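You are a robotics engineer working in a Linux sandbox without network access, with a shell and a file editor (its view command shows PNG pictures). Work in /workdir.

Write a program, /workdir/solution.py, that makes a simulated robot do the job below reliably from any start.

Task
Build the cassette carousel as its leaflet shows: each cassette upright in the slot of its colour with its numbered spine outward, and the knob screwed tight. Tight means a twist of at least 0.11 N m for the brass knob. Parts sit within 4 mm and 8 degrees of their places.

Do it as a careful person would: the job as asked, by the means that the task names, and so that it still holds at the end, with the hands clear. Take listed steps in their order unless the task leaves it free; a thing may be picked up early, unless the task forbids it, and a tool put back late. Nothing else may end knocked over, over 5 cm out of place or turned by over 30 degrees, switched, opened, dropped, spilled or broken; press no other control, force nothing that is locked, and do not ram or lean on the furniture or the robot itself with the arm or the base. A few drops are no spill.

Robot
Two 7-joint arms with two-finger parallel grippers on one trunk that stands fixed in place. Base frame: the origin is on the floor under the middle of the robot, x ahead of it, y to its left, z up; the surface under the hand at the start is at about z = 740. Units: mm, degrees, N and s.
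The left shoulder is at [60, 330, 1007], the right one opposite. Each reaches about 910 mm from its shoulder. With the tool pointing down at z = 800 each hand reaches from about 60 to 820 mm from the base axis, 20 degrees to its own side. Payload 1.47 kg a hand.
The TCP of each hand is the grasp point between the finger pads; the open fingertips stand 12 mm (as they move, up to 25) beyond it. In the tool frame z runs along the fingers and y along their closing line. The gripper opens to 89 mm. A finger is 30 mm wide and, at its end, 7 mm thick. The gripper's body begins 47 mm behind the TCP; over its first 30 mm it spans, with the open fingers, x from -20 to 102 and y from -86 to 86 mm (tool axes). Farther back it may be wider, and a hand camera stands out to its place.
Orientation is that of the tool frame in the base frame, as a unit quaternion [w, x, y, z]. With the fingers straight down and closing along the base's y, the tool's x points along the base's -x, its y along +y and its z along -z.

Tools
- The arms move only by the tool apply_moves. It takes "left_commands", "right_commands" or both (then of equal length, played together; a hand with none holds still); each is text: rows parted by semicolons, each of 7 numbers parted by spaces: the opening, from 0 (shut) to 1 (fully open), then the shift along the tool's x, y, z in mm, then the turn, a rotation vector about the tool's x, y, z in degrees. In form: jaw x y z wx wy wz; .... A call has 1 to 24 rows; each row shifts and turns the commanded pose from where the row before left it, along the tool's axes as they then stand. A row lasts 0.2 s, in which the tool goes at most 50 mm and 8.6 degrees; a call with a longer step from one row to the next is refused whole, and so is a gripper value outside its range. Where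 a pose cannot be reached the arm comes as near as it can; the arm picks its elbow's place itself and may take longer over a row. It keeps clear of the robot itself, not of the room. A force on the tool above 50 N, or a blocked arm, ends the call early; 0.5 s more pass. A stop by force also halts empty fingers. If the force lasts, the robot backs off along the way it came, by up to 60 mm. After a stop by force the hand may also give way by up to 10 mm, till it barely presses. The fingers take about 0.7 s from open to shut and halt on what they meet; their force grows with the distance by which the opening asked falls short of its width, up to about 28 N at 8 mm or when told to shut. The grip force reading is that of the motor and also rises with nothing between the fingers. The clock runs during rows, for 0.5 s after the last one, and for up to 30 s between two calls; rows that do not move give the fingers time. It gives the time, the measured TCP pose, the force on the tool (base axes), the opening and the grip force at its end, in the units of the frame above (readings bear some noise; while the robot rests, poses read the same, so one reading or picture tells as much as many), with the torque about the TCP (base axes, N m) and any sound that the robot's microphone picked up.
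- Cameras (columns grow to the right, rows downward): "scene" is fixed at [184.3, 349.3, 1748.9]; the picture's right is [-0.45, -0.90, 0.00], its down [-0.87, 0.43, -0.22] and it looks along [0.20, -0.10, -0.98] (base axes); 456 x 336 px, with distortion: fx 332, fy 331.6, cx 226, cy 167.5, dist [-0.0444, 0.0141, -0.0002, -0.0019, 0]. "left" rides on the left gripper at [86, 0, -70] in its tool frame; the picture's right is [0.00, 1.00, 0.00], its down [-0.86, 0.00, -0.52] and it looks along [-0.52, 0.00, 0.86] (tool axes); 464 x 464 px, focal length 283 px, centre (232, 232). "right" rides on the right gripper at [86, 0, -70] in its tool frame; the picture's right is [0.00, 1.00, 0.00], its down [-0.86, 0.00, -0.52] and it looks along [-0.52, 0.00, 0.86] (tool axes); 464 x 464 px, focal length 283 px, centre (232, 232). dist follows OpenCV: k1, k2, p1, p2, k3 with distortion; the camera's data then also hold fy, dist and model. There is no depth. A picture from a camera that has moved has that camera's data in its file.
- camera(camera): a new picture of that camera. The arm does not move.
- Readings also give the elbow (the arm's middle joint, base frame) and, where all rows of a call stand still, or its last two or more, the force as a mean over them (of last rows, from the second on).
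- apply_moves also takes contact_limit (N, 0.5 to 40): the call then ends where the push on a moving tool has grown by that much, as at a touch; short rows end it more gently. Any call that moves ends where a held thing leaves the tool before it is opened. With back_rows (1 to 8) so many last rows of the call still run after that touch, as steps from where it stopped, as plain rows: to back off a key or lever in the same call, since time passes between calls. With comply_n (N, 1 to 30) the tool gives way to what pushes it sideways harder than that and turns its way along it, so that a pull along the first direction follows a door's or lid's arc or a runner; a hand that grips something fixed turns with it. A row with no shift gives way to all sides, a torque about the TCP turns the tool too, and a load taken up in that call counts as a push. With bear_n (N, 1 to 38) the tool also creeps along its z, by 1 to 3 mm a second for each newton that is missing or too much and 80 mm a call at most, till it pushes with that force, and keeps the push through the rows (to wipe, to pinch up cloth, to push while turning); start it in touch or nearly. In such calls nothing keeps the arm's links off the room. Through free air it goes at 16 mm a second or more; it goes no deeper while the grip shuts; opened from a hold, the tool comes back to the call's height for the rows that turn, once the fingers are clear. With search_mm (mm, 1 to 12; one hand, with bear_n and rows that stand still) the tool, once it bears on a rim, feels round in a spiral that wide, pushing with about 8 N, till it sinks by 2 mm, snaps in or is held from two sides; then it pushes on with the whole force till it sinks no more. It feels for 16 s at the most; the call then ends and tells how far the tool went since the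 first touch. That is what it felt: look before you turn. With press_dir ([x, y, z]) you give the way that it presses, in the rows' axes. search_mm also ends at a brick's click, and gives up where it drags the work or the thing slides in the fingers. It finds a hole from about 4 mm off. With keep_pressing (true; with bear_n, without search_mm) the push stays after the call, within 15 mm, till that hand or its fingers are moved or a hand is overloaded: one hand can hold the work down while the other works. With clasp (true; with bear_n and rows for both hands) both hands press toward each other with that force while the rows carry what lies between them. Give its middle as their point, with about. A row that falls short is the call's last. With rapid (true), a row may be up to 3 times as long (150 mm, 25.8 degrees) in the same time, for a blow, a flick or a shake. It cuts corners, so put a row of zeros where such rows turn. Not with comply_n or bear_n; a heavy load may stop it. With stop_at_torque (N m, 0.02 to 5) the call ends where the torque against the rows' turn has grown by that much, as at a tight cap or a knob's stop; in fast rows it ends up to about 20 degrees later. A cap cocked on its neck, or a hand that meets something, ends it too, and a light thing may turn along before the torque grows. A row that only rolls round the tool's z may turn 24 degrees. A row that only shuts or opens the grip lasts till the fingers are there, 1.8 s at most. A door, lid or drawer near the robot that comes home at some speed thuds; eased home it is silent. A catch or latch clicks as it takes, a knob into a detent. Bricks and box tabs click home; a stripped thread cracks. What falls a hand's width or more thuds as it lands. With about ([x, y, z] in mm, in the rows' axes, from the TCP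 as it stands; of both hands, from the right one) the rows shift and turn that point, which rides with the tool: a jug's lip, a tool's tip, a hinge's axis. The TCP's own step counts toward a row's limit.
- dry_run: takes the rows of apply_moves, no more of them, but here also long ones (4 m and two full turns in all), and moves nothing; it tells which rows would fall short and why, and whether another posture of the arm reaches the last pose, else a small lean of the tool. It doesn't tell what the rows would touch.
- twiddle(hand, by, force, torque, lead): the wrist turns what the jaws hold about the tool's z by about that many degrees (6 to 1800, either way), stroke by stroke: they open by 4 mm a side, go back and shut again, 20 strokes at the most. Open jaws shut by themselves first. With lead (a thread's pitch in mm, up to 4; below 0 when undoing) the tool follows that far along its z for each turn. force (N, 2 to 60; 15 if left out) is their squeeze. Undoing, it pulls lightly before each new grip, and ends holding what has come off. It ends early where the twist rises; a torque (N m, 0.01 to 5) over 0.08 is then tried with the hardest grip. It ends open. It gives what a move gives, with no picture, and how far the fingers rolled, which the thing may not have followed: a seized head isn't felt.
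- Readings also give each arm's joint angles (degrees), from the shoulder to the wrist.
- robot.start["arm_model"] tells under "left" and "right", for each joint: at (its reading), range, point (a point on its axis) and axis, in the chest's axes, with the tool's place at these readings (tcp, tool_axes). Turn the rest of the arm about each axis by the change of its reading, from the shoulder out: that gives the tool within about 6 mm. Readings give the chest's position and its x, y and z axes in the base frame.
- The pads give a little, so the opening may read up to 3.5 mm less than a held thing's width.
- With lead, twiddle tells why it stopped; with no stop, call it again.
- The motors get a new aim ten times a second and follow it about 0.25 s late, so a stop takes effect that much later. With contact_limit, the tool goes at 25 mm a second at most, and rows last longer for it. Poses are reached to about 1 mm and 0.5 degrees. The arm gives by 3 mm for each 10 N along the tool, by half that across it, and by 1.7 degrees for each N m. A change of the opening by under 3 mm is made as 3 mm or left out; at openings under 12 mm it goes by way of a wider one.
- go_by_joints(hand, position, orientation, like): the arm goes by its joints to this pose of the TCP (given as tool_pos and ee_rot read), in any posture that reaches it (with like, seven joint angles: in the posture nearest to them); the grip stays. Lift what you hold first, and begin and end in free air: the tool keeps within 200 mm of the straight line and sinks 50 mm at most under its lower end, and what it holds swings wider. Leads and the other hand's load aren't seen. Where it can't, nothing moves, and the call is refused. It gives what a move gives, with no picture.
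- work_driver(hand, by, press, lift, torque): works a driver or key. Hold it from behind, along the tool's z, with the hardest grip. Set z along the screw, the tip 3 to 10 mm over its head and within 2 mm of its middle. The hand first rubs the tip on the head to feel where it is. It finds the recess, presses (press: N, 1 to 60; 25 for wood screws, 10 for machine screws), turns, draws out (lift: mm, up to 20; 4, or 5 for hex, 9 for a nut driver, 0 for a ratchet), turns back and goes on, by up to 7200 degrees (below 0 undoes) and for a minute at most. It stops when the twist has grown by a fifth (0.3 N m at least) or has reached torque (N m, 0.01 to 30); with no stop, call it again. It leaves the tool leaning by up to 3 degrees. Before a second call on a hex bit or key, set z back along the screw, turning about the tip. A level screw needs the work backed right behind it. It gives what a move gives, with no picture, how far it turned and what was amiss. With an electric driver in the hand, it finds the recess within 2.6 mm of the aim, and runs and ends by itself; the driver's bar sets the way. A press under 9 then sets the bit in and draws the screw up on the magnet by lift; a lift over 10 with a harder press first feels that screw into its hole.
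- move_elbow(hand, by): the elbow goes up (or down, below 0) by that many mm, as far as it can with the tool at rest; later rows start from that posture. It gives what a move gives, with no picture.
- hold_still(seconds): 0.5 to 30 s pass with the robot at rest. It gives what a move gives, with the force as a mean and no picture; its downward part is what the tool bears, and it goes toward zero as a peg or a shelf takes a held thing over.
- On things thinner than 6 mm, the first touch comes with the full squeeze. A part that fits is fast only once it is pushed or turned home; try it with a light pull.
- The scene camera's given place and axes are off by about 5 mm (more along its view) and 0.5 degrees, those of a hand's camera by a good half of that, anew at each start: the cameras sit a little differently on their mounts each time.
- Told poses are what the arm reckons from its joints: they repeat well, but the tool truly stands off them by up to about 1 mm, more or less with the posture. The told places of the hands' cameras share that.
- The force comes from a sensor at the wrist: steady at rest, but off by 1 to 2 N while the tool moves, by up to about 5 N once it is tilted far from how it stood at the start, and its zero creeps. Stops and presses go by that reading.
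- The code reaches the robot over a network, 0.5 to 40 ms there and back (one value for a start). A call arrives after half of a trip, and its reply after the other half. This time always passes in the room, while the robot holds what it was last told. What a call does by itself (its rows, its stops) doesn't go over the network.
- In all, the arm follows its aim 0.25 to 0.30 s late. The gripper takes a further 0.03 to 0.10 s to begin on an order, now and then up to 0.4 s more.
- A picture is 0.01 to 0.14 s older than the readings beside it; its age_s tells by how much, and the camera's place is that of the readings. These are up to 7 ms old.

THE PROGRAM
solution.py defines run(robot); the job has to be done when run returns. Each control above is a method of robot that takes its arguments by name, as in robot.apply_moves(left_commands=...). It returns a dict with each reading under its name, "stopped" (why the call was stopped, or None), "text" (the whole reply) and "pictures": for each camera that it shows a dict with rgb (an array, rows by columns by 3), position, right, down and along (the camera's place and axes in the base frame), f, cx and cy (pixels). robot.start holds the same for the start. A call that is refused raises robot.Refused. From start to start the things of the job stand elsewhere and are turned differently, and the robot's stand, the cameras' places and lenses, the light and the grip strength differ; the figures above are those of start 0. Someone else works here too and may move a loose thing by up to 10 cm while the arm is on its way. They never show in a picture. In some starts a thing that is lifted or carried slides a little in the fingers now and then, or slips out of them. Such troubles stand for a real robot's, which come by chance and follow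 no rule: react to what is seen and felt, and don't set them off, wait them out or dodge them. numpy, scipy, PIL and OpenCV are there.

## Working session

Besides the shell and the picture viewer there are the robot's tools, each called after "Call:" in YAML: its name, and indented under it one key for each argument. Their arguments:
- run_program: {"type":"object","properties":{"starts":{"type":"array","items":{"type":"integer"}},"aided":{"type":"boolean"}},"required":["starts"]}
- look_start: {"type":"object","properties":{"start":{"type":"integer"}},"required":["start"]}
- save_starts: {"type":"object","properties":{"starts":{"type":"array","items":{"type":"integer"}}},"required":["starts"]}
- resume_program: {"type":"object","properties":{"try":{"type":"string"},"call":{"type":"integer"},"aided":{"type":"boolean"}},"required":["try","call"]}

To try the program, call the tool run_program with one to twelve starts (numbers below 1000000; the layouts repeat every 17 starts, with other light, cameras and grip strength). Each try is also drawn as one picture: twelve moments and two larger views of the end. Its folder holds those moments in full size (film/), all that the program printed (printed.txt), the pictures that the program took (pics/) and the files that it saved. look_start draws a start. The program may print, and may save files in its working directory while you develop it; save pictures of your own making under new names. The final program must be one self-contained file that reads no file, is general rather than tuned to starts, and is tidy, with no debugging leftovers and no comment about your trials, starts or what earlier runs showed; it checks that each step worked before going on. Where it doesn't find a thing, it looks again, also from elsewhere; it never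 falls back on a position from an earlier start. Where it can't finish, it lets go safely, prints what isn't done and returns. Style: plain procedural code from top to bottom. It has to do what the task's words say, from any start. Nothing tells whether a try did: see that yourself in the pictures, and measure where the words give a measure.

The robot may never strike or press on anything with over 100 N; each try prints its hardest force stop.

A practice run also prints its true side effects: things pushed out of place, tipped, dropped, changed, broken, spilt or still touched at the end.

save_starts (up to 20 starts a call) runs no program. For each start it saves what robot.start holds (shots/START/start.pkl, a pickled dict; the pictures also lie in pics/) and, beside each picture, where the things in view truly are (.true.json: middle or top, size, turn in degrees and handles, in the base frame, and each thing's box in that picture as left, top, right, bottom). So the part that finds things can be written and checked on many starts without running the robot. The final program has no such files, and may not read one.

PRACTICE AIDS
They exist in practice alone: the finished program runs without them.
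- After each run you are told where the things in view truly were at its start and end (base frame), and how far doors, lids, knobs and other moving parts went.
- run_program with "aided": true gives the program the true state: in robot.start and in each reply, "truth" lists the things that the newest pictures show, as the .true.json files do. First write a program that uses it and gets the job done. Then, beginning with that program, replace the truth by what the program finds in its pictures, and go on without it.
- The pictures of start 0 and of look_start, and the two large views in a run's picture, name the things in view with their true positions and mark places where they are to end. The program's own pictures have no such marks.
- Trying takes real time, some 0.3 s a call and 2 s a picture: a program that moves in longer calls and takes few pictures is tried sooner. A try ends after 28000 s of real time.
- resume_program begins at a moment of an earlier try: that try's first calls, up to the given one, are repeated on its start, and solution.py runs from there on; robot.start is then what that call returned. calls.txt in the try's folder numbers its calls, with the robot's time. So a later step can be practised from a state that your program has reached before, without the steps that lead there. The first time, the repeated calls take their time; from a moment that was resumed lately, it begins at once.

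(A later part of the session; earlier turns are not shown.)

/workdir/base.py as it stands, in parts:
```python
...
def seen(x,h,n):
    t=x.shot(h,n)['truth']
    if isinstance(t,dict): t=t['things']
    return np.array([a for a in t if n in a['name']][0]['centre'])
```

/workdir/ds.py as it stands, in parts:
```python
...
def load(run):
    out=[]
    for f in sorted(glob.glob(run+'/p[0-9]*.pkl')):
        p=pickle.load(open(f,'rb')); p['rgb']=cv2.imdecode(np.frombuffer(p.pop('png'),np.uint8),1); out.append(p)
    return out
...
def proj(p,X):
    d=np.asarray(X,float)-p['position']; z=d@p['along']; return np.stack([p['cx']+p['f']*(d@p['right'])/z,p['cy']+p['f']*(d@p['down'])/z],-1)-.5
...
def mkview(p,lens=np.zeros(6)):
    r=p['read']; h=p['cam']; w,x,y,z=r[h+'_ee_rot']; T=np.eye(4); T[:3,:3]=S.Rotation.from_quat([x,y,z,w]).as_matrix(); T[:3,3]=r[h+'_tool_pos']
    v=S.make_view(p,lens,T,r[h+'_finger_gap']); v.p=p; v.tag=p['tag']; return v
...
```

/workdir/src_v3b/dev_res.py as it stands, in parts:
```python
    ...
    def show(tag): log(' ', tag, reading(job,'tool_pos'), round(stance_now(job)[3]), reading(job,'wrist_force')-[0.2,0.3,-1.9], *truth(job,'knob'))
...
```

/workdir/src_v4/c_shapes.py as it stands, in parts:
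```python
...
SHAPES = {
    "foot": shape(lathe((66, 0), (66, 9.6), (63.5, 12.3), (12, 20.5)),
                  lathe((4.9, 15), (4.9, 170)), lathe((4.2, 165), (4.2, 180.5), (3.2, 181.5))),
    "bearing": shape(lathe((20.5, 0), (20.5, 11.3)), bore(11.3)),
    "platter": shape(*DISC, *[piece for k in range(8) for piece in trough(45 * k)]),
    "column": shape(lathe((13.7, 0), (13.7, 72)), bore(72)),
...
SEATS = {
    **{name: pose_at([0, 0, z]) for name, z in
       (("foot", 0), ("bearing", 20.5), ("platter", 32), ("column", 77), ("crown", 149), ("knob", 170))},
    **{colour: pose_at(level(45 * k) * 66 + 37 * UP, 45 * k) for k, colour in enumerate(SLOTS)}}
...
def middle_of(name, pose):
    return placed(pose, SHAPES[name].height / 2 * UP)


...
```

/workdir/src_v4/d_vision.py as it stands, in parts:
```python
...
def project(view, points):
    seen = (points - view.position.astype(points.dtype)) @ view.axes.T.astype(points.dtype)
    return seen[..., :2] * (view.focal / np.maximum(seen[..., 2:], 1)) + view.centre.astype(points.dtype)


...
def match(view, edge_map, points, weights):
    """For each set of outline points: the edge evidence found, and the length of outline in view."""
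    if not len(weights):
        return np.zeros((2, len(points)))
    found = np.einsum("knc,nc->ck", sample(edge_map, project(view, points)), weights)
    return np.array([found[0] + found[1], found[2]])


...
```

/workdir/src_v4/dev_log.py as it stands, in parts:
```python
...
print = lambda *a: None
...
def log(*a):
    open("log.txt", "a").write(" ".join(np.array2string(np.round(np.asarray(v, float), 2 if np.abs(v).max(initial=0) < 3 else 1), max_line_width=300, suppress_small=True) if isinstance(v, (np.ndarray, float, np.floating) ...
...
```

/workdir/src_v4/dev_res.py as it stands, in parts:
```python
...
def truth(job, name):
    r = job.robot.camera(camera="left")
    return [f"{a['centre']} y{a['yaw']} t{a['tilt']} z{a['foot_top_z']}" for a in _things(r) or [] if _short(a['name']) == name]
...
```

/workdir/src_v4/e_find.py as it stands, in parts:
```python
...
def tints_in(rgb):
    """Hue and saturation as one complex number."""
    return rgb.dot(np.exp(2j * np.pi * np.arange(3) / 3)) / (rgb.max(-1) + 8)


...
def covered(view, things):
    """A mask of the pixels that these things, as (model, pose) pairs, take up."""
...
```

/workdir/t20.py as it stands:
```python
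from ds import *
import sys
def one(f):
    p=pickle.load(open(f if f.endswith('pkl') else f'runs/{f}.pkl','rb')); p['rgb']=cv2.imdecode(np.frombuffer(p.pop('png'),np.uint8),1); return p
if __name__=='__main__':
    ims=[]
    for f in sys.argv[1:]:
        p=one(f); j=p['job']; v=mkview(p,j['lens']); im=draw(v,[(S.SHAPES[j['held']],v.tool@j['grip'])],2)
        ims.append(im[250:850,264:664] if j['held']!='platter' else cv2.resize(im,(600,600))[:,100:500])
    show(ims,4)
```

View /workdir/v/m.png

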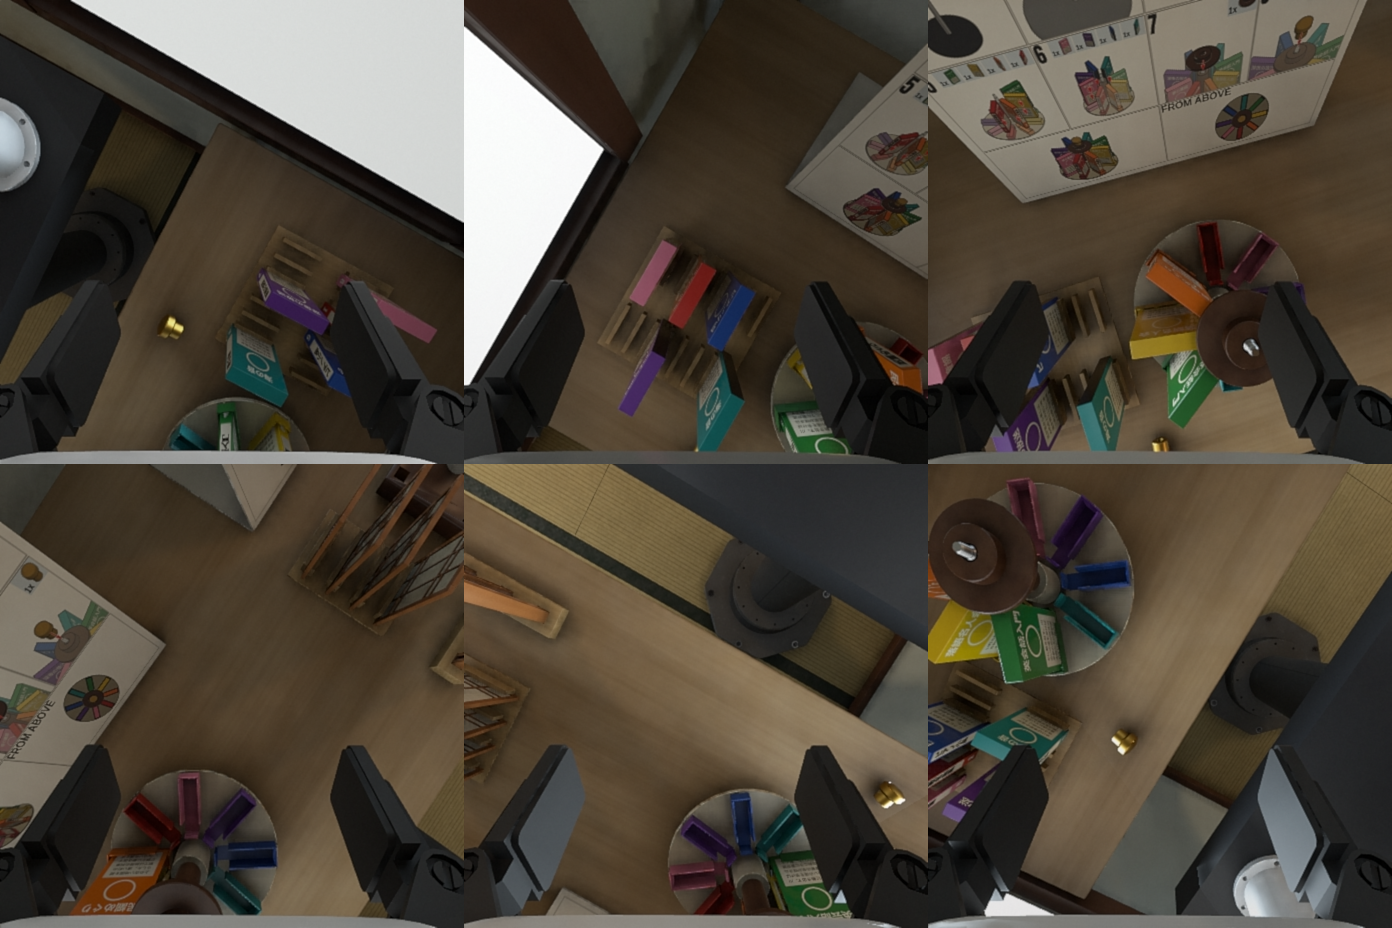

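```bash
cd /workdir && cat > t25.py <<'E'
# collect the overviews in which a round part was lost
from t20 import *
import re,os
cases=[]
for d in sorted(glob.glob('runs/0[1-3]*_start*')):
    if not os.path.exists(d+'/log.txt'): continue
    L=open(d+'/log.txt').read().splitlines(); pics=[]; seen=set()
    for l in L:
        m=re.match(r'  pic (\d+)',l)
        if m: pics.append(int(m[1]))
        if l.startswith('  stock foot') and len(pics)>=6:
            try: ps=[pickle.load(open(f'{d}/p{k:03d}.pkl','rb')) for k in pics[-6:]]
            except Exception: continue
            j=ps[0]['job']
            if 'table_edge' not in j: continue
            T={}
            for p in ps: T.update(truth(p))
            for n in ('bearing','platter','column','crown','knob'):
                if n in j['lost']:
                    t=T.get(n); key=(n,tuple(np.round(np.array(t['centre'])/8)) if t else None)
                    if key in seen: continue
                    seen.add(key); cases.append((d,pics[-6:],n,t))
                    print(len(cases)-1,d,pics[-6],n,np.round(j['poses'][n][:3,3]),t and (t['centre'],t['tilt']),'foot',np.round(j['poses']['foot'][:2,3]))
pickle.dump(cases,open('lostround.pkl','wb'))
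E
python3 t25.py; grep -n "table_edge" src/*.py | cut -c1-160
```

```text
0 runs/031_start19 173 knob [586. 103. 910.] ([712.0, 109.0, 755.0], 74) foot [586. 103.]
1 runs/031_start23 24 platter [680. -49. 838.] ([703.0, -48.0, 763.0], 0) foot [702. 215.]
2 runs/031_start25 16 platter [ 742. -145.  932.] ([745.0, -141.0, 763.0], 0) foot [685. 120.]
3 runs/035_start19 0 knob [587. 102. 917.] ([586.0, 102.0, 931.0], 0) foot [586. 103.]
4 runs/036_start22 14 platter [ 688. -144.  893.] ([689.0, -145.0, 763.0], 0) foot [610.  87.]
5 runs/036_start22 32 column [613.  85. 952.] ([610.0, 86.0, 853.0], 0) foot [611.  85.]
6 runs/036_start22 51 crown [ 490. -140.  922.] ([491.0, -141.0, 750.0], 0) foot [610.  86.]
7 runs/036_start22 66 knob [607.  86. 945.] ([610.0, 86.0, 933.0], 0) foot [611.  86.]
8 runs/036_start27 10 bearing [501. 184. 945.] ([638.0, 187.0, 745.0], 0) foot [498. 183.]
9 runs/036_start27 30 platter [500. -53. 808.] ([501.0, -53.0, 763.0], 0) foot [499. 183.]
10 runs/036_start27 42 column [497. 185. 945.] ([497.0, 182.0, 853.0], 0) foot [498. 183.]
11 runs/036_start27 83 knob [422. 402. 918.] ([407.0, 422.0, 773.0], 160) foot [498. 184.]
12 runs/036_start28 12 bearing [578. 223. 826.] ([575.0, 217.0, 745.0], 0) foot [711. 219.]
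13 runs/036_start28 26 platter [708. 218. 945.] ([710.0, 219.0, 794.0], 0) foot [710. 219.]
14 runs/036_start28 33 column [514. 380. 854.] ([554.0, 379.0, 765.0], 71) foot [710. 218.]
15 runs/036_start28 70 crown [478. 179. 831.] ([480.0, 177.0, 750.0], 0) foot [710. 219.]
16 runs/036_start29 26 platter [642. 158. 944.] ([564.0, -40.0, 766.0], 171) foot [647. 162.]
17 runs/036_start29 47 crown [531.  17. 740.] ([519.0, 5.0, 750.0], 0) foot [647. 162.]
18 runs/036_start30 15 bearing [648.  69. 943.] ([518.0, 3.0, 745.0], 0) foot [651.  70.]
19 runs/036_start30 29 platter [650.  66. 951.] ([664.0, 14.0, 844.0], 70) foot [652.  70.]
20 runs/036_start31 10 bearing [423. 144. 869.] None foot [568.  87.]
21 runs/036_start31 26 column [486. 149. 937.] ([426.0, 176.0, 753.0], 90) foot [567.  86.]
22 runs/036_start31 62 crown [567.  84. 944.] ([567.0, 87.0, 899.0], 0) foot [568.  86.]
23 runs/036_start31 69 knob [407. 354. 909.] ([389.0, 220.0, 755.0], 74) foot [568.  86.]
src/dev_log.py:17:    p['truth'] = _things(_cam['last']); p['job'] = {k: getattr(job, k) for k in ('lens', 'poses', 'built', 'lost', 'fixtures', 'held', 'width'
src/g_watch.py:84:    job.fixtures, job.table_edge = fixtures(leaflet, rack, job.poses["platter"], job.arm.shoulder), rack[0, 3] - 234
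src/g_watch.py:255:        spots = np.vstack([grid((job.table_edge, TABLE_LOW[1]), TABLE_HIGH + 100, 6, TABLE + z) for z in (14, 40, 70, 100, 140)])
src/h_hands.py:131:    worth[(room < 6) | (reach < 280) | (reach > 780) | (spots[:, 0] < job.table_edge + radius + 10)] = -np.inf
src/h_hands.py:292:        if plan_distance(placed(change, points), prisms).min() > -3 and middle[0] > job.table_edge + 50:
src/i_job.py:22:    worth = np.minimum(spare, 8) - 0.1 * np.linalg.norm(spots - here, axis=1) - 100 * (spots[:, 0] < job.table_edge + 70)
src/i_job.py:287:                          poses={}, built=[], lost=set(), fixtures=[], table_edge=0.0, table_tint=0j,
```

```bash
cd /workdir && cat src/h_hands.py
```

```text
# ---------------------------------------------------------------- taking and setting down

TILTS = {"platter": [-35, -40, -45], "knob": [0], **dict.fromkeys(SLOTS, [0, 10, 20, 30]),
         **dict.fromkeys(("foot", "bearing", "column", "crown"), [0, 10, 20, 30, 40, 50, -10, -20, -30])}
PROBES = [(0, 0), (0, 1.5), (0, -1.5), (1.8, 0.8), (-1.8, -0.8), (1.8, -1), (-1.8, 1)]


def open_gap(width):
    return min(width + 15, FULL_GAP)


def grasps(name, pose, headings, tilts):
    """Stances that take an upright part, with the fingers' lowest corner at its grip height."""
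    width, low = GRIPS[name]
    stances = stances_with([0, 0, 0], pose[:3, 3], headings, tilts)
    lean, tip = np.radians(stances[:, 4]), fingertip(width)
    on_axis = np.column_stack([np.interp(stances[:, 4], [-35, 0, 25], [5, 0, -8]), 0 * lean, 0 * lean + tip - 6])
    stances[:, :2] -= np.einsum("nij,nj->ni", tool_axes(*stances[:, 3:].T), on_axis)[:, :2]
    stances[:, 2] += low + tip * np.cos(lean) + 15 * np.abs(np.sin(lean))
    return stances


def headings_for(name, pose):
    """A cassette is taken by its faces with the camera at its back, a round part from any side."""
    return [azimuth(pose[:3, 0]) + 180] if name in SLOTS else ALL_ROUND


def plan_grasp(job, name, pose, tilts, extra=()):
    """The best stance with one of these tilts for taking a part that stands in this pose, or None."""
    if not tilts or not stands(pose):
        return None
    options = grasps(name, pose, headings_for(name, pose), tilts)
    way = choose(job, with_lift(options, 85 if name == "foot" else 130), open_gap(GRIPS[name][0]),
                 np.vstack([obstacles(job, [name]), *prisms_of(SHAPES[name], pose), *extra]), -1.5 * np.abs(options[:, 4]))
    return None if way is None else way[0]


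def above(name, pose, stance):
    """How far the hand has to rise from this stance for the fingers to clear the part."""
    lowest = placed(tool_pose(stance), finger_balls(40)[:, :3])[:, 2].min() - 3.5
    return (placed(pose, SHAPES[name].corners)[:, 2].max() - lowest) / np.cos(np.radians(stance[5]))


def unscrew(job):
    """Undo a knob that sits on the stud; the fingers end shut on it."""
    for _ in range(3):
        stopped = call(job, "twiddle", hand=job.arm.hand, by=-1080, force=30, lead=-PITCH)
        log("  unscrew", stopped, job.reply["fingers rolled"], reading(job, "finger_gap"), reading(job, "tool_pos"))
        if reading(job, "finger_gap") < GRIPS["knob"][0] + 2:
            return
    raise Trouble("the knob doesn't come off")


def pick(job, name, stance, width):
    """Look at a part from just above it and, unless it has been moved, take it. Tells whether it is held."""
    was = job.poses[name]
    rise = above(name, was, stance)
    set_gap(job, open_gap(width))
    travel(job, raised(stance, rise + 50))
    if not relocate(job, name)[0]:
        return False
    pose = job.poses[name]
    if not stands(was) and apart(pose, was) > 3:
        job.lost.add(name)
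        raise Trouble(f"the {name} doesn't lie as it seemed to")
    change = pose @ np.linalg.inv(was)
    stance = np.array([*placed(change, stance[:3]), stance[3] + azimuth(change[:3, 0]), *stance[4:]])
    go(job, raised(stance, rise + 10))
    go(job, raised(stance, 6), 5, contact_limit=5)
    follow(job, [stance], 2, contact_limit=5)
    if apart(measured_pose(job), tool_pose(stance)) > 3:
        raise Trouble(f"the fingers met something at the {name}")
    set_gap(job, 0)
    if name == "knob" and pose[2, 3] > SHOULDER - 5 and apart(pose, job.poses["foot"] @ SEATS[name]) < 15:
        unscrew(job)
        stance, pose = stance_now(job), pose_at(pose[:3, 3] + (stance_now(job) - stance)[:3])
    log("  picked", name, stance, "gap", reading(job, "finger_gap"))
    if not width - 5 < reading(job, "finger_gap") < width + 2.5:
        set_gap(job, open_gap(width))
        raise Trouble(f"the fingers didn't close on the {name} as they should")
    now = stance_now(job)
    job.grip = np.linalg.inv(tool_pose([*now[:3], stance[3], now[4], stance[5]])) @ pose
    job.grip[1, 3] = 0
    job.held, job.width = name, width
    go(job, raised(now, 12 if stands(pose) else 45), 4)
    return True


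def upright_tilt(grips):
    """The tilt of the hand at which a part in such a grip is upright."""
    return np.degrees(np.arctan2(grips[..., 0, 2], -grips[..., 2, 2]))


def holding_at(job, pose, headings=None):
    """Stances that hold the part upright at this pose, turned as the pose says unless headings are given."""
    tilt = upright_tilt(job.grip)
    if headings is None:
        headings = [azimuth(pose[:3, 0]) - azimuth(tool_axes(0.0, tilt) @ job.grip[:3, 0])]
    return stances_with(job.grip[:3, 3], pose[:3, 3], headings, [tilt])


def let_go(job):
    """Open the fingers and raise them clear of the part, and of the spindle if they are beside it."""
    name, pose, now = job.held, pose_of(job, job.held), stance_now(job)
    job.held, job.poses[name] = None, pose
    set_gap(job, open_gap(job.width))
    spindle = above("foot", job.poses["foot"], now) if name in ("platter", "column") else 0
    go(job, raised(now, max(above(name, pose, now), spindle * (apart(pose, job.poses["foot"]) < 90)) + 20), 15)


def lower(job, by):
    """Lower the hand by up to so much, till it or its load bears on something; a second touch confirms the first."""
    bottom = stance_now(job)[2] - by
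    for _ in range(2):
        shift(job, (bottom - stance_now(job)[2]) * UP, 2, contact_limit=4)


def finished_bulk(job):
    return [*job.poses["foot"][:2, 3], 0, 0, 0, 108, TABLE + 146]


def free_spots(job, name, radius, keep_clear=()):
    """A few spots within reach where there is and will be room for the part, the best first."""
    spots = grid(TABLE_LOW, TABLE_HIGH, 10)
    reach = np.linalg.norm((spots - job.arm.shoulder)[:, :2], axis=1)
    prisms = np.vstack([obstacles(job, [name]), *keep_clear, *([] if name == "platter" else [finished_bulk(job)])])
    room = plan_distance(spots, prisms).min(1) - radius
    worth = np.minimum(room, 55) - 0.03 * np.linalg.norm((spots - pose_of(job, name)[:3, 3])[:, :2], axis=1)
    worth -= 0.3 * np.maximum(reach - 620, 0)
    worth[(room < 6) | (reach < 280) | (reach > 780) | (spots[:, 0] < job.table_edge + radius + 10)] = -np.inf
    chosen = []
    while len(chosen) < 12 and np.isfinite(worth.max()):
        chosen.append(spots[worth.argmax()])
        worth[np.linalg.norm(spots - chosen[-1], axis=1) < 35] = -np.inf
    return np.reshape(chosen, (-1, 3))


def ways_to_rest(name, grips, width):
    """For parts in these grips: each lean with which they can be let go, and what speaks against it for each grip."""
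    corners = SHAPES[name].corners[ConvexHull(SHAPES[name].corners).vertices]
    fingers, body, ways = finger_balls(width), body_balls(open_gap(width)), {}
    for lean, cost in [(side * lean, cost) for lean, cost in RESTS[name].items() for side in (-1, 1)]:
        tilts = wrap(upright_tilt(grips) + lean)
        up = tool_axes(0 * tilts, tilts)[:, 2]
        floor = (np.einsum("ni,nij->nj", up, grips[:, :3, :3]) @ corners.T).min(1) + np.sum(up * grips[:, :3, 3], 1)
        low_fingers, low_body = ((up @ balls[:, :3].T - balls[:, 3]).min(1) - floor for balls in (fingers, body))
        top_heavy = np.sum(up * (grips[:, :3, 2] * SHAPES[name].height / 2 + grips[:, :3, 3] - 12 * UP), 1)
        against = 10 * cost + 0.3 * np.maximum(top_heavy + 15, 0) * (lean == 0)
        against += 0.3 * np.maximum(np.abs(tilts - 5) - 45, 0) + 0.5 * np.maximum(30 - low_body, 0)
        ways[lean] = np.where((low_fingers > 0.5) & (low_body > 8) & (tilts > -60) & (tilts < 95), against, np.inf)
    return ways


def resting(name, grip, lean):
    """For a part that is to rest with this lean: the hand's tilt, the tool's point that comes onto the spot, and the room it takes."""
    tilt = wrap(upright_tilt(grip) + lean)
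    corners = placed(grip, SHAPES[name].corners) @ tool_axes(0.0, tilt).T
    point = np.append((corners.min(0) + corners.max(0))[:2] / 2, corners[:, 2].min())
    return tilt, point @ tool_axes(0.0, tilt), np.linalg.norm((corners - point)[:, :2], axis=1).max()


def leads_on(job, name, pose, cost, keep_clear):
    """Whether a part that is let go in this pose can be taken for its seat, or else for a better rest."""
    if cost > 2:
        return plan_regrasp(job, name, pose, keep_clear, cost) is not None
    standing = pose_at([*middle_of(name, pose)[:2], TABLE], azimuth(pose[:3, 0]))
    return plan_grasp(job, name, standing, TILTS[name][:3], [finished_bulk(job)] * (name in ("crown", "knob"))) is not None


def plan_rest(job, name, grip, width, lean, keep_clear=(), anyhow=False):
    """The spot and heading for setting a part down with this lean, or None."""
    tilt, point, radius = resting(name, grip, lean)
    spots = free_spots(job, name, radius + 15 * (lean % 90 != 0), keep_clear)
    if not len(spots):
        return None
    options = np.vstack([stances_with(point, spot, ALL_ROUND[::2], [tilt]) for spot in spots])
    ranks = np.repeat(np.arange(len(spots)), len(ALL_ROUND[::2]))
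    worth = rate(job, with_lift(options, 110), open_gap(width), obstacles(job, [name]), spare=3) - 1.5 * ranks
    for _ in range(8):
        best = np.argmax(worth)
        if not np.isfinite(worth[best]):
            break
        if anyhow or leads_on(job, name, tool_pose(options[best]) @ grip, RESTS[name][abs(lean)], keep_clear):
            return spots[ranks[best]], options[best, 3]
        alike = np.linalg.norm(spots[ranks] - spots[ranks[best]], axis=1) < 100
        worth[alike & (np.abs(wrap(options[:, 3] - options[best, 3])) < 30)] = -np.inf
    return None


def set_down(job, keep_clear=()):
    """Put the held part on a free spot of the table, standing if the hand can manage that."""
    name = job.held
    ways = ways_to_rest(name, job.grip[None], job.width)
    leans = sorted((lean for lean in ways if np.isfinite(ways[lean][0])), key=lambda lean: ways[lean][0])
    for anyhow, lean in product((False, True), leans):
        plan = plan_rest(job, name, job.grip, job.width, lean, keep_clear, anyhow)
        if plan:
            break
    else:
        raise Trouble(f"there is no room to set the {name} down")

    def stance():
        tilt, point, _ = resting(name, job.grip, lean)
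        return stances_with(point, plan[0], [plan[1]], [tilt])[0]

    hover = 10 + 0.6 * SHAPES[name].height
    travel(job, raised(stance(), hover))
    check_grip(job, look(job))
    log("  rest", name, lean, stance())
    follow(job, [raised(stance(), hover - 5)], 5, contact_limit=4)
    lower(job, hover + 5)
    let_go(job)
    search(job, name, [middle_of(name, job.poses[name])])


def holds(name, pose):
    """Many ways to take a part as it lies: for each waist its width, the stances and how well the pads cover it."""
    random, tilts = np.random.default_rng(0), np.repeat(np.arange(-50, 81, 10), 60)
    for k, (width, across, low, high) in enumerate(WAISTS[name]):
        core = np.array([[x, 0, z] for x in np.linspace(-across, across, across // 3 + 1) for z in np.linspace(low, high, 18)])
        spins = [90 * k, 90 * k + 180] if name in SLOTS else np.degrees(np.arctan2(pose[2, 1], pose[2, 0])) + np.arange(0, 360, 20)
        stances, covers = [], []
        for frame in [spun(pose, spin) for spin in spins if abs(spun(pose, spin)[2, 1]) < 0.8]:
            heading, cant = azimuth(frame[:3, 1]) + 90, np.degrees(np.arcsin(frame[2, 1]))
            axes, points = tool_axes(heading + 0 * tilts, tilts, cant + 0 * tilts), placed(frame, core)
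            pads = random.uniform([-10, 0, -20], [10, 0, -2], (len(tilts), 3)) + fingertip(width) * UP
            places = random.choice(points, len(tilts)) - np.einsum("nij,nj->ni", axes, pads)
            under = (points - places[:, None]) @ axes - (fingertip(width) - 12) * UP
            covers.append(np.exp(-np.sum((under / 12) ** 2, -1)).sum(1))
            stances.append(np.column_stack([places, heading + 0 * tilts, tilts, cant + 0 * tilts]))
        if stances:
            yield width, np.vstack(stances), np.concatenate(covers) / np.max(covers)


def depth_in(model, points):
    """How far outside a model each point lies, at least."""
    return np.min([(points @ piece.planes[:, :3].T + piece.planes[:, 3]).max(-1) for piece in model.pieces], axis=0)


def plan_regrasp(job, name, pose, keep_clear, cost=np.inf):
    """The stance and width for taking a part, however it lies, and bringing it to a rest of less than this cost; or None."""
    prisms, plans = obstacles(job, [name]), []
    near = np.vstack([prisms[plan_distance(pose[:3, 3], prisms) < 400], TABLE_TOP])
    for width, stances, covers in holds(name, pose):
        tools = SimpleNamespace(tcp=stances[:, :3], tool=tool_axes(*stances[:, 3:].T))
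        hand = on_tool(tools, np.vstack([finger_balls(open_gap(width)), body_balls(open_gap(width))]))
        keep = np.flatnonzero((covers > 0.2) & (clearance(on_tool(tools, finger_balls(width)), near).min(1) > 2)
                              & (clearance(hand, near).min(1) > 0.5))
        keep = [k for k in keep if np.all(depth_in(SHAPES[name], placed(np.linalg.inv(pose), hand[k, :, :3])) > hand[k, :, 3] + 1)]
        if not keep:
            continue
        grips = np.array([np.linalg.inv(tool_pose(stance)) @ pose for stance in stances[keep]])
        worth = rate(job, with_lift(stances[keep], 110), open_gap(width), prisms) + 25 * covers[keep]
        worth -= 0.15 * np.linalg.norm(grips[:, :3, :3] @ (SHAPES[name].height / 2 * UP) + grips[:, :3, 3] - 12 * UP, axis=1)
        worth -= 0.2 * np.abs(stances[keep, 5]) + 0.2 * np.maximum(np.abs(stances[keep, 4] - 10) - 35, 0) + 8 * (width > 60)
        for lean, against in ways_to_rest(name, grips, width).items():
            plans += [(value, stance, width, grip, lean) for value, stance, grip in zip(worth - against, stances[keep], grips)
                      if np.isfinite(value) and RESTS[name][abs(lean)] < cost]
    tried = set()
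    for value, stance, width, grip, lean in sorted(plans, key=lambda plan: -plan[0]):
        kind = (width, lean, round(upright_tilt(grip) / 10))
        if kind not in tried and plan_rest(job, name, grip, width, lean, keep_clear):
            log("  regrasp" if cost == np.inf else "    then", name, value, stance, width, "lean", lean, "tilt", upright_tilt(grip) + lean, "tried", len(tried))
            return stance, width
        tried.add(kind)
    return None


def parts_to_move(job, name):
    """This part, and then the loose ones that keep the hand from it; the fewer that have to go, the sooner they come."""
    yield name
    here = middle_of(name, job.poses[name])
    distances = {other: np.linalg.norm(middle_of(other, job.poses[other]) - here) for other in job.poses if other not in (name, *job.built)}
    near = [other for other in sorted(distances, key=distances.get) if distances[other] < 220 and other not in ("foot", "platter")]
    for group in (*combinations(near, 1), *combinations(near[:4], 2), near):
        if group and plan_regrasp(SimpleNamespace(**{**vars(job), "lost": set(group)}), name, job.poses[name], ()):
            yield from group


def drags(job, name):
    """Ways to draw a lying part along by a point on its top, as that point's start and end and the pose to expect; the best first."""
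    pose, model, prisms, found = job.poses[name], SHAPES[name], obstacles(job, [name]), []
    points, tall = placed(pose, model.edges[:, 0]), prisms[prisms[:, 6] > TABLE + 30]
    prisms = prisms[(prisms[:, 6] > points[:, 2].min() + 2) & (plan_distance(points, prisms).min(0) > -2)]
    for share, heading, length in product((0.15, 0.85), ALL_ROUND[::3], (35, 70)):
        start, tail = placed(pose, np.outer([share, 1 - share], model.height * UP))
        start[2] = points[np.linalg.norm((points - start)[:, :2], axis=1) < 36, 2].max()
        end = start + length * level(heading)
        change = pose_at(end, azimuth(end - tail) - azimuth(start - tail)) @ pose_at(-start)
        middle = middle_of(name, change @ pose)
        if plan_distance(placed(change, points), prisms).min() > -3 and middle[0] > job.table_edge + 50:
            room = min(plan_distance(middle, tall).min(), 130)
            found.append((room - 0.5 * max(np.linalg.norm((middle - job.arm.shoulder)[:2]) - 600, 0), start, end, change @ pose))
    return [way[1:] for way in sorted(found, key=lambda way: -way[0])]


def plan_drag(job, name):
    """The hand's way for drawing a part to where it can be gripped, or at least toward open table; or None."""
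    ways, prisms = [], obstacles(job, [name])
    for start, end, pose in drags(job, name):
        first, last = (stances_with([-12, 0, fingertip(0)], at, ALL_ROUND[::2], [0, 15, 30, 45, 60]) for at in (start, end))
        way = choose(job, np.stack([first, last, raised(first, 70), raised(last, 70)], 1), 0, prisms)
        if way is not None and plan_regrasp(job, name, pose, ()):
            return way
        ways += [] if way is None else [way]
    return ways[0] if ways else None


def drag(job, name):
    """Press the shut fingertips on a part that can't be gripped where it lies, and draw it along."""
    way = plan_drag(job, name)
    if way is None:
        raise Trouble(f"the hand can't get at the {name}")
    log("  drag", name, way[0], way[1] - way[0])
    set_gap(job, 0)
    travel(job, way[2])
    go(job, raised(way[0], 12), 10, contact_limit=5)
    lower(job, 20)
    shift(job, (way[1] - way[0])[:3], 4, bear_n=6, press_dir=(-UP @ measured_pose(job)[:3, :3]).tolist())
    go(job, way[3], 10)
    job.lost.add(name)
    search(job, name, [middle_of(name, job.poses[name]) + (way[1] - way[0])[:3] / 2])


def restand(job, name, keep_clear=()):
    """Take a part that lies badly and set it on a free spot. Failing that, do so with a part that is in its way, or drag one of them."""
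    tried = []
    for part in parts_to_move(job, name):
        plan = part not in tried and plan_regrasp(job, part, job.poses[part], keep_clear)
        if plan:
            if pick(job, part, *plan):
                set_down(job, keep_clear)
            return
        keep_clear = [*keep_clear, [*middle_of(name, job.poses[name])[:2], 0, 0, 0, 130, TABLE]]
        tried.append(part)
    fallen = [part for part in tried if not stands(job.poses[part])]
    if not fallen:
        raise Trouble(f"the hand can't get at the {name}")
    drag(job, fallen[0])


# ---------------------------------------------------------------- putting parts in

def heights_for(name):
    """For the part's underside: where it comes to rest, where it enters, and where it is brought from."""
    if name in SLOTS:
        return TABLE + SEATS[name][2, 3], SLOT_LIP, STUD_TOP - 15
    return {"bearing": SHOULDER - 1.5, "knob": STUD_TOP - 4}.get(name, TABLE + SEATS[name][2, 3]), STUD_TOP, STUD_TOP + 22


def tilts_for(job, name):
    """The tilts of the hand with which the part can be put into its place."""
    seat, _, start = heights_for(name)
    pose, prisms = job.poses["foot"] @ SEATS[name], obstacles(job, [name])
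    pose[2, 3] = seat
    return [tilt for tilt in TILTS[name] if choose(job, with_lift(grasps(name, pose, headings_for(name, pose), [tilt]), start - seat),
                                                   open_gap(GRIPS[name][0]), prisms, spare=2) is not None]


def sink(job, seat, entry):
    """Lower the held part till it bears, slowly at the entry and at the seat, giving way sideways.

    Gives the height of its underside, and the way that it was pushed aside.
    """
    rest, height, snags = reading(job, "wrist_force"), pose_of(job, job.held)[2, 3], 0
    start = pose_of(job, job.held)[:2, 3]
    while height > seat - 4 and snags < 4:
        push, gliding = (reading(job, "wrist_force") - rest)[:2], seat + 7 < height < entry - 16
        aside = unit(push) * np.clip(0.25 * (np.linalg.norm(push) - 0.6), 0, 0.8)
        way = min(25, height - seat - 4) if gliding else 6
        stopped = shift(job, [*aside, -way], 5 if gliding else 1, contact_limit=8 if gliding else 4)
        before, height = height, pose_of(job, job.held)[2, 3]
        log("    sink", height, reading(job, "wrist_force") - rest)
        if stopped or before - height < 0.3 * way:
            snags += 1 if gliding else 4
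    return height, pose_of(job, job.held)[:2, 3] - start


def thread_takes(job):
    """Turn the held knob while it bears lightly on the stud, and try with a light pull whether it has caught."""
    count = int(np.clip(reading(job, "joint angles")[6] + 160, 24, 290) / 24)
    send(job, [[0, 0, 0, 0, 0, 24]] * count, bear_n=4, comply_n=1.5)
    low = stance_now(job)[2]
    shift(job, 6 * UP, 0.5, contact_limit=7)
    log("  thread", count, pose_of(job, "knob")[:3, 3] - job.poses["foot"][:3, 3], "rose", stance_now(job)[2] - low, reading(job, "wrist_force"))
    return stance_now(job)[2] < low + 1.5


def put_in(job):
    """Bring the held part to its seat on the carousel; the hand still holds it there."""
    name = job.held
    seat, entry, start = heights_for(name)
    heading, probes, hover = None, list(PROBES), entry + (45 if name in SLOTS else 20)

    def stances_at(height, probe=(0, 0), headings=None):
        pose = job.poses["foot"] @ SEATS[name] @ pose_at([*probe, 0])
        pose[2, 3] = height
        return holding_at(job, pose, None if name in SLOTS else headings)

    for _ in range(len(PROBES) + 3):
        if heading is None:
            options = stances_at(seat, headings=ALL_ROUND)
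            wound_up = 0.2 * wrap(options[:, 3] - bearing_from(job.arm, options)) * (name == "knob")
            way = choose(job, with_lift(options, start - seat), open_gap(job.width), obstacles(job), wound_up, spare=-4)
            if way is None:
                raise Trouble(f"the hand can't get at the place of the {name}")
            heading = way[0, 3]
            travel(job, stances_at(start, headings=[heading])[0])
            if name in SLOTS:
                stayed, view = relocate(job, "foot")
                check_grip(job, view)
                if not stayed:
                    heading = None
                    continue
                go(job, stances_at(STUD_TOP - 20)[0])
                go(job, stances_at(hover)[0], 15)
        stayed, view = relocate(job, "foot") if name != "platter" else (True, look(job))
        if not check_grip(job, view):
            raise Trouble(f"the {name} doesn't sit in the fingers as it did")
        if not stayed:
            heading = None
            continue
        for height in (entry + 12, entry + 5):
            go(job, stances_at(height, probes[0], [heading])[0], 4, contact_limit=4)
        log("  aim", name, (pose_of(job, name) - job.poses["foot"] @ SEATS[name])[:2, 3], probes[0])
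        height, aside = sink(job, seat, entry)
        if height >= seat - 4 and (thread_takes(job) if name == "knob" else height < seat + min((entry - seat) / 2, 9)):
            return
        if name == "knob":
            heading = None
        go(job, raised(stance_now(job), hover - height), 10)
        tried = probes.pop(0)
        if np.linalg.norm(aside) > 0.5:
            probes.insert(0, tried + 1.5 * aside @ pose_of(job, "foot")[:2, :2] @ SEATS[name][:2, :2])
        if height < seat - 4 or not probes:
            break
    raise Trouble(f"the {name} doesn't go into its place")
```

```bash
cd /workdir && cat > t24.py <<'E'
from t20 import *
C=pickle.load(open('lostround.pkl','rb'))
ims=[]
for i in map(int,sys.argv[1:]):
    d,ks,n,t=C[i]
    for k in ks:
        p=one(f'{d}/p{k:03d}.pkl'); im=p['rgb'].copy()
        if t:
            u=proj(p,t['centre']); 
            if abs(u).max()<3000: cv2.circle(im,tuple(int(x) for x in u),25,(0,255,0),1)
        ims.append(cv2.resize(im,(300,300),interpolation=cv2.INTER_AREA))
show(ims,6)
E
python3 t24.py 0 11 16 19
```

```text
(no output)
```

View /workdir/v/m.png

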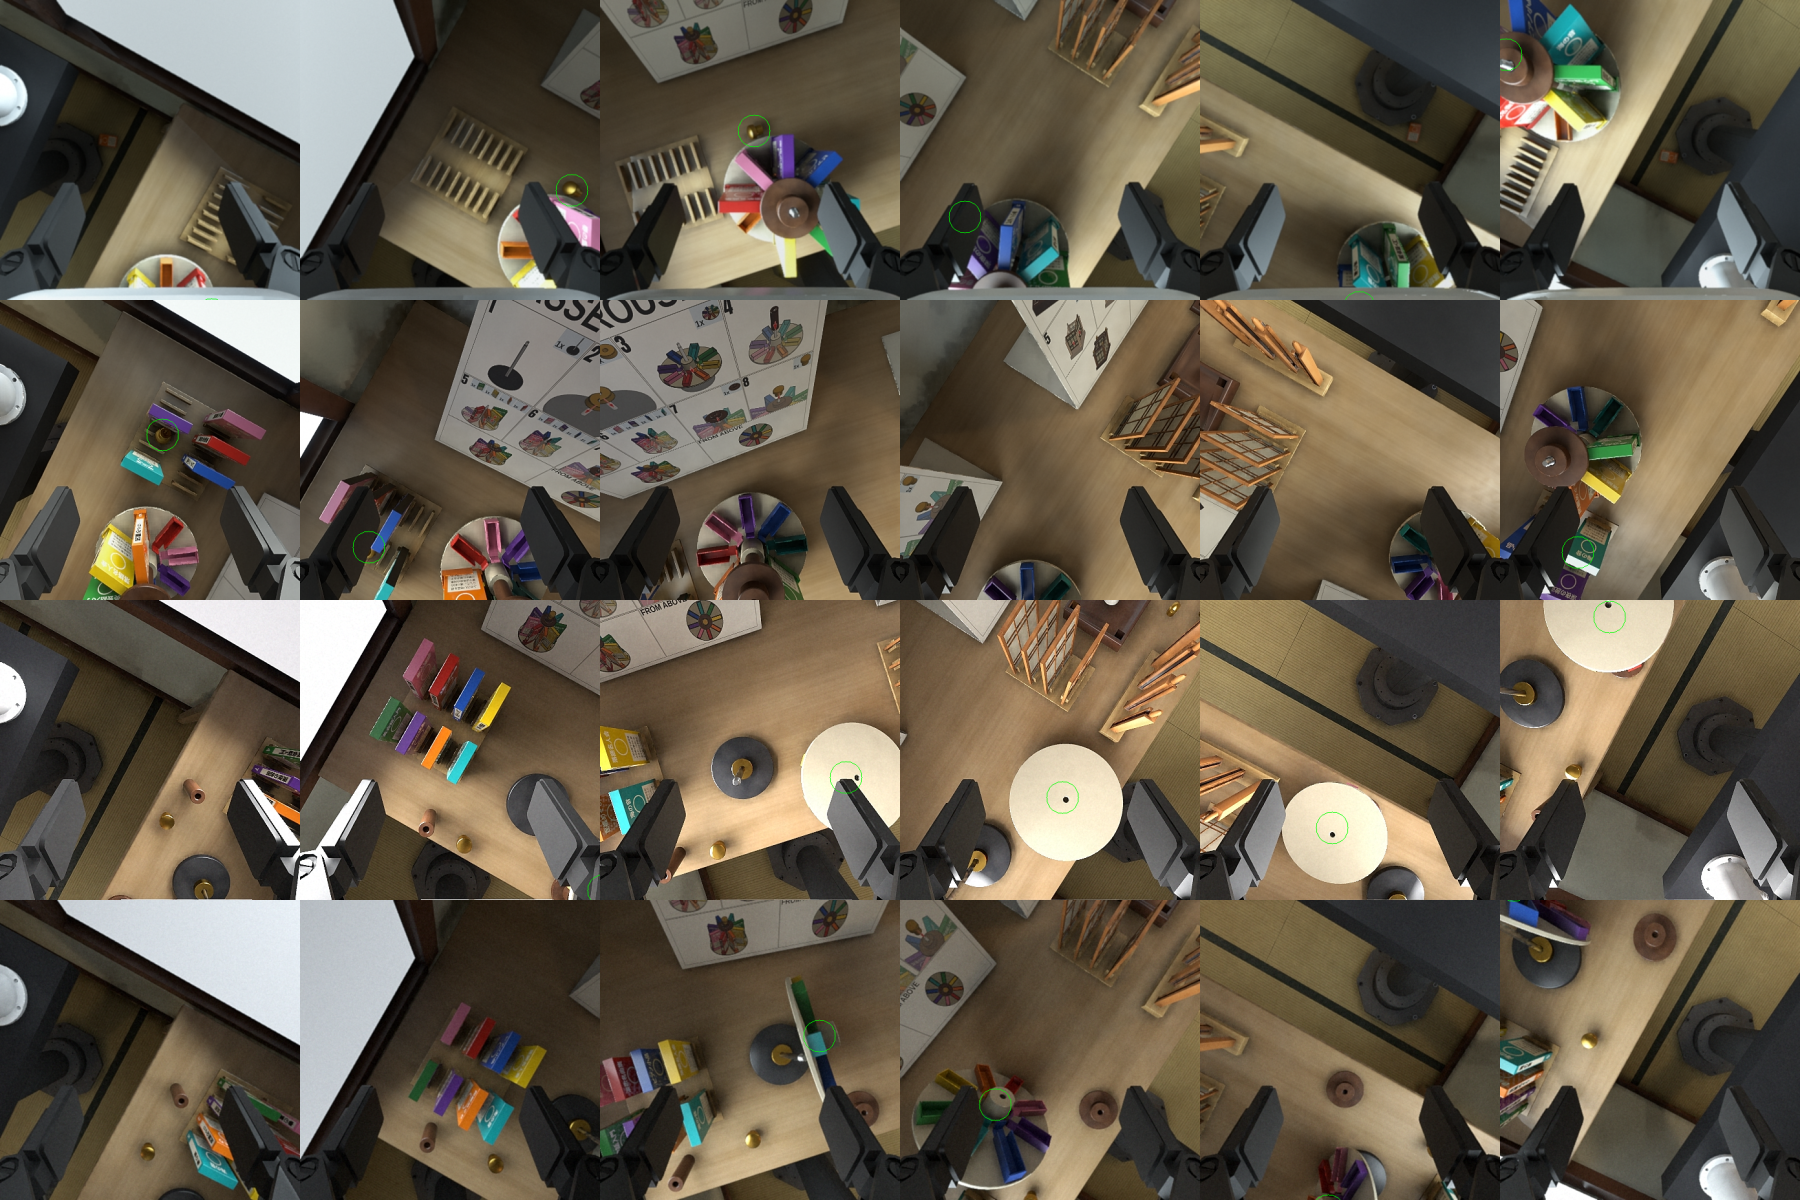

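```bash
cd /workdir && cat > t26.py <<'E'
from t20 import *
C=pickle.load(open('lostround.pkl','rb'))
done=set(); tiles=[]
for d,ks,n,t in C:
    if d in done: continue
    ps=[one(f'{d}/p{k:03d}.pkl') for k in ks]; j=ps[0]['job']
    if 'column' in j['built']: continue
    done.add(d)
    vs=[mkview(p,j['lens']) for p in ps]; tt=j['table_tint']
    s=f"{d[5:]} table {abs(tt):.2f} {np.angle(tt,deg=True):.0f} |"
    row=[]
    for name in ('column','crown','knob','bearing'):
        if name in j['lost']: row+=[np.zeros((120,120,3),np.uint8)]*3; continue
        pose=j['poses']['foot']@S.SEATS[name] if name in j['built'] else j['poses'][name]; T=[];Lg=[];cr=[]
        for v in vs:
            m=cv2.erode(S.covered(v,[(S.SHAPES[name],pose)]),np.ones((7,7),np.uint8))*(v.sharp[...,2]>.9)
            if m.sum()>80:
                T.append(S.tints_in(v.rgb[m>0])); Lg.append(v.rgb[m>0].max(-1)/np.median(v.rgb.max(-1)))
                u=S.project(v,S.middle_of(name,pose)); cr.append(cv2.resize(cv2.getRectSubPix(v.p['rgb'],(60,60),tuple(map(float,u))),(120,120),interpolation=cv2.INTER_CUBIC))
        row+=(cr+[np.zeros((120,120,3),np.uint8)]*3)[:3]
        T=np.concatenate(T); Lg=np.concatenate(Lg)
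        s+=f" {name} s{np.percentile(abs(T),[20,80]).round(2)} h{np.percentile(np.angle(T,deg=True),[20,80]).round()}"
    print(s); tiles+=row
show(tiles,12)
E
python3 t26.py
```

```text
031_start23 table 0.29 34 | column s[0.27 0.4 ] h[19. 28.] crown s[0.22 0.38] h[19. 22.] knob s[0.45 0.6 ] h[39. 48.] bearing s[0.47 0.6 ] h[39. 43.]
031_start25 table 0.28 35 | column s[0.31 0.44] h[20. 27.] crown s[0.32 0.38] h[20. 22.] knob s[0.55 0.62] h[38. 42.] bearing s[0.46 0.58] h[40. 43.]
036_start22 table 0.30 37 | column s[0.31 0.67] h[20. 51.] crown s[0.31 0.36] h[20. 22.] knob s[0.46 0.6 ] h[39. 45.] bearing s[0.42 0.58] h[40. 45.]
036_start27 table 0.29 37 | column s[0.36 0.44] h[22. 27.] crown s[0.23 0.4 ] h[21. 23.] knob s[0.52 0.58] h[40. 45.]
036_start28 table 0.32 41 | column s[0.37 0.43] h[26. 32.] crown s[0.32 0.41] h[26. 29.] knob s[0.49 0.61] h[41. 49.]
036_start29 table 0.33 33 | column s[0.4  0.46] h[21. 25.] crown s[0.11 0.15] h[42. 59.] knob s[0.54 0.63] h[36. 40.] bearing s[0.48 0.59] h[36. 41.]
036_start30 table 0.28 38 | column s[0.36 0.43] h[22. 28.] crown s[0.33 0.39] h[20. 24.] knob s[0.48 0.62] h[37. 44.]
036_start31 table 0.30 34 | column s[0.2  0.48] h[18. 25.] crown s[0.33 0.38] h[21. 23.] knob s[0.49 0.61] h[34. 42.]
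```

View /workdir/v/m.png

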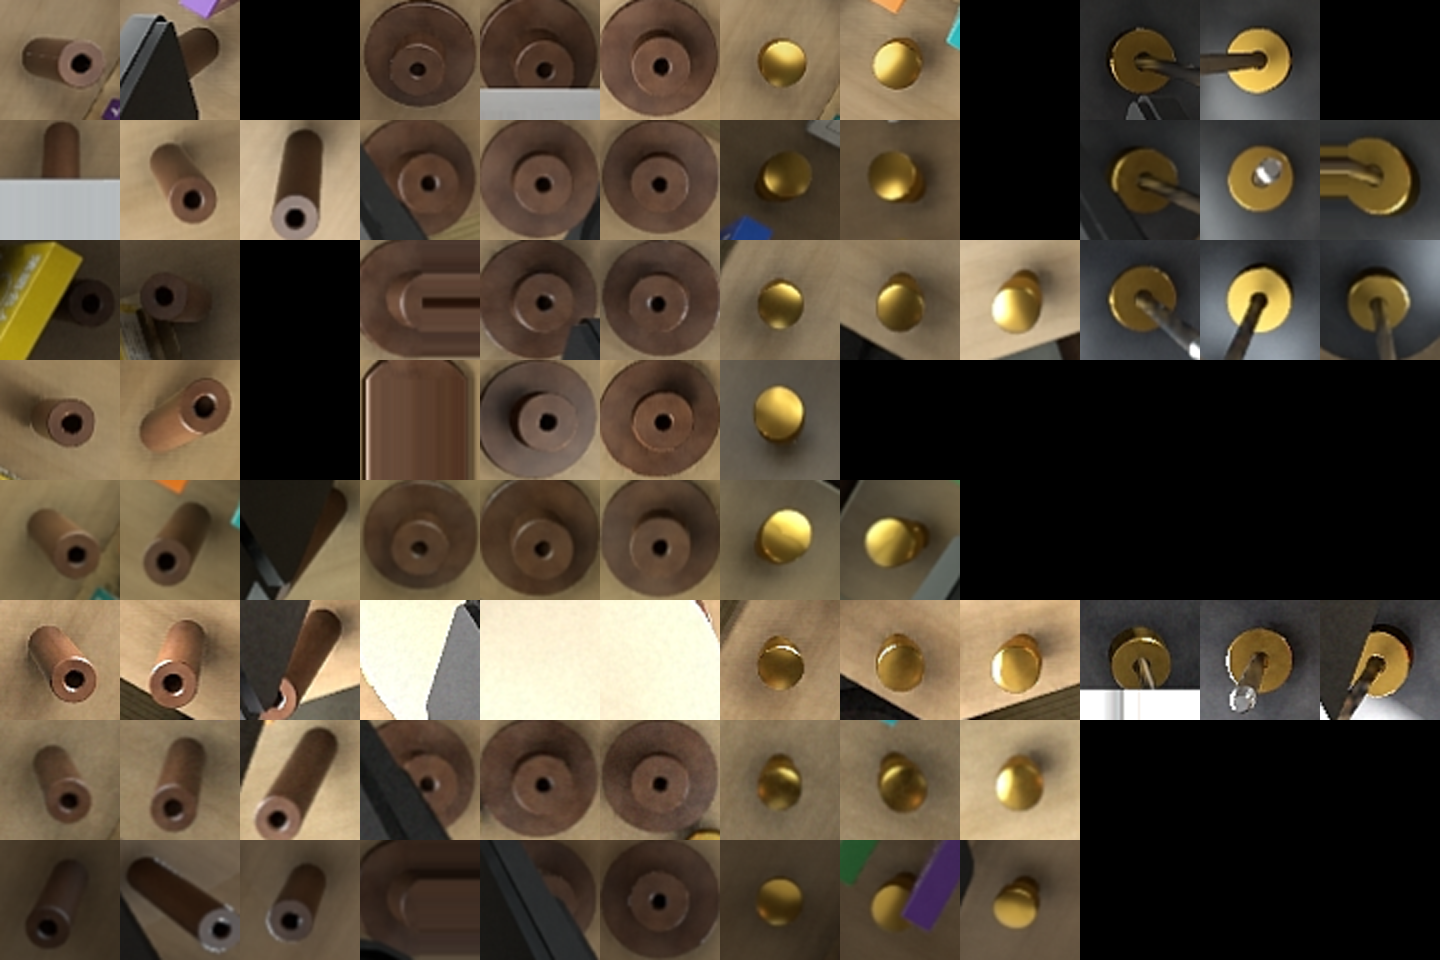

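```bash
cd /workdir && cat > t27.py <<'E'
from t20 import *
from types import SimpleNamespace
C=pickle.load(open('lostround.pkl','rb'))
ims=[]
for i,name in [(0,'knob'),(11,'knob'),(14,'column'),(21,'column'),(15,'crown')]:
    d,ks,n,t=C[i]
    ps=[one(f'{d}/p{k:03d}.pkl') for k in ks]; j=ps[0]['job']; tt=j['table_tint']
    for p in ps:
        v=mkview(p,j['lens']); T=S.tints_in(v.rgb)
        sh,lo,hi=(5,.48,.65) if name in('knob','bearing') else (-14,.3,.45)
        al=T/(tt/abs(tt))/np.exp(1j*np.radians(sh))
        own=np.exp(-abs(al-np.clip(al.real,lo,hi))/.03)
        a2=T/tt; wood=np.exp(-abs(a2-np.clip(a2.real,.3,1.25))*abs(tt)/.03)
        m=own/(own+wood+.1)*v.sharp[...,2]
        im=(p['rgb']*.5).astype(np.uint8); im[...,2]=np.maximum(im[...,2],m*255); im[...,1]=np.maximum(im[...,1],m*200)
        u=proj(p,t['centre'])
        if abs(u).max()<3000: cv2.circle(im,tuple(int(x) for x in u),35,(255,0,0),1)
        ims.append(cv2.resize(im,(280,280),interpolation=cv2.INTER_AREA))
show(ims,6)
E
python3 t27.py
```

```text
(no output)
```

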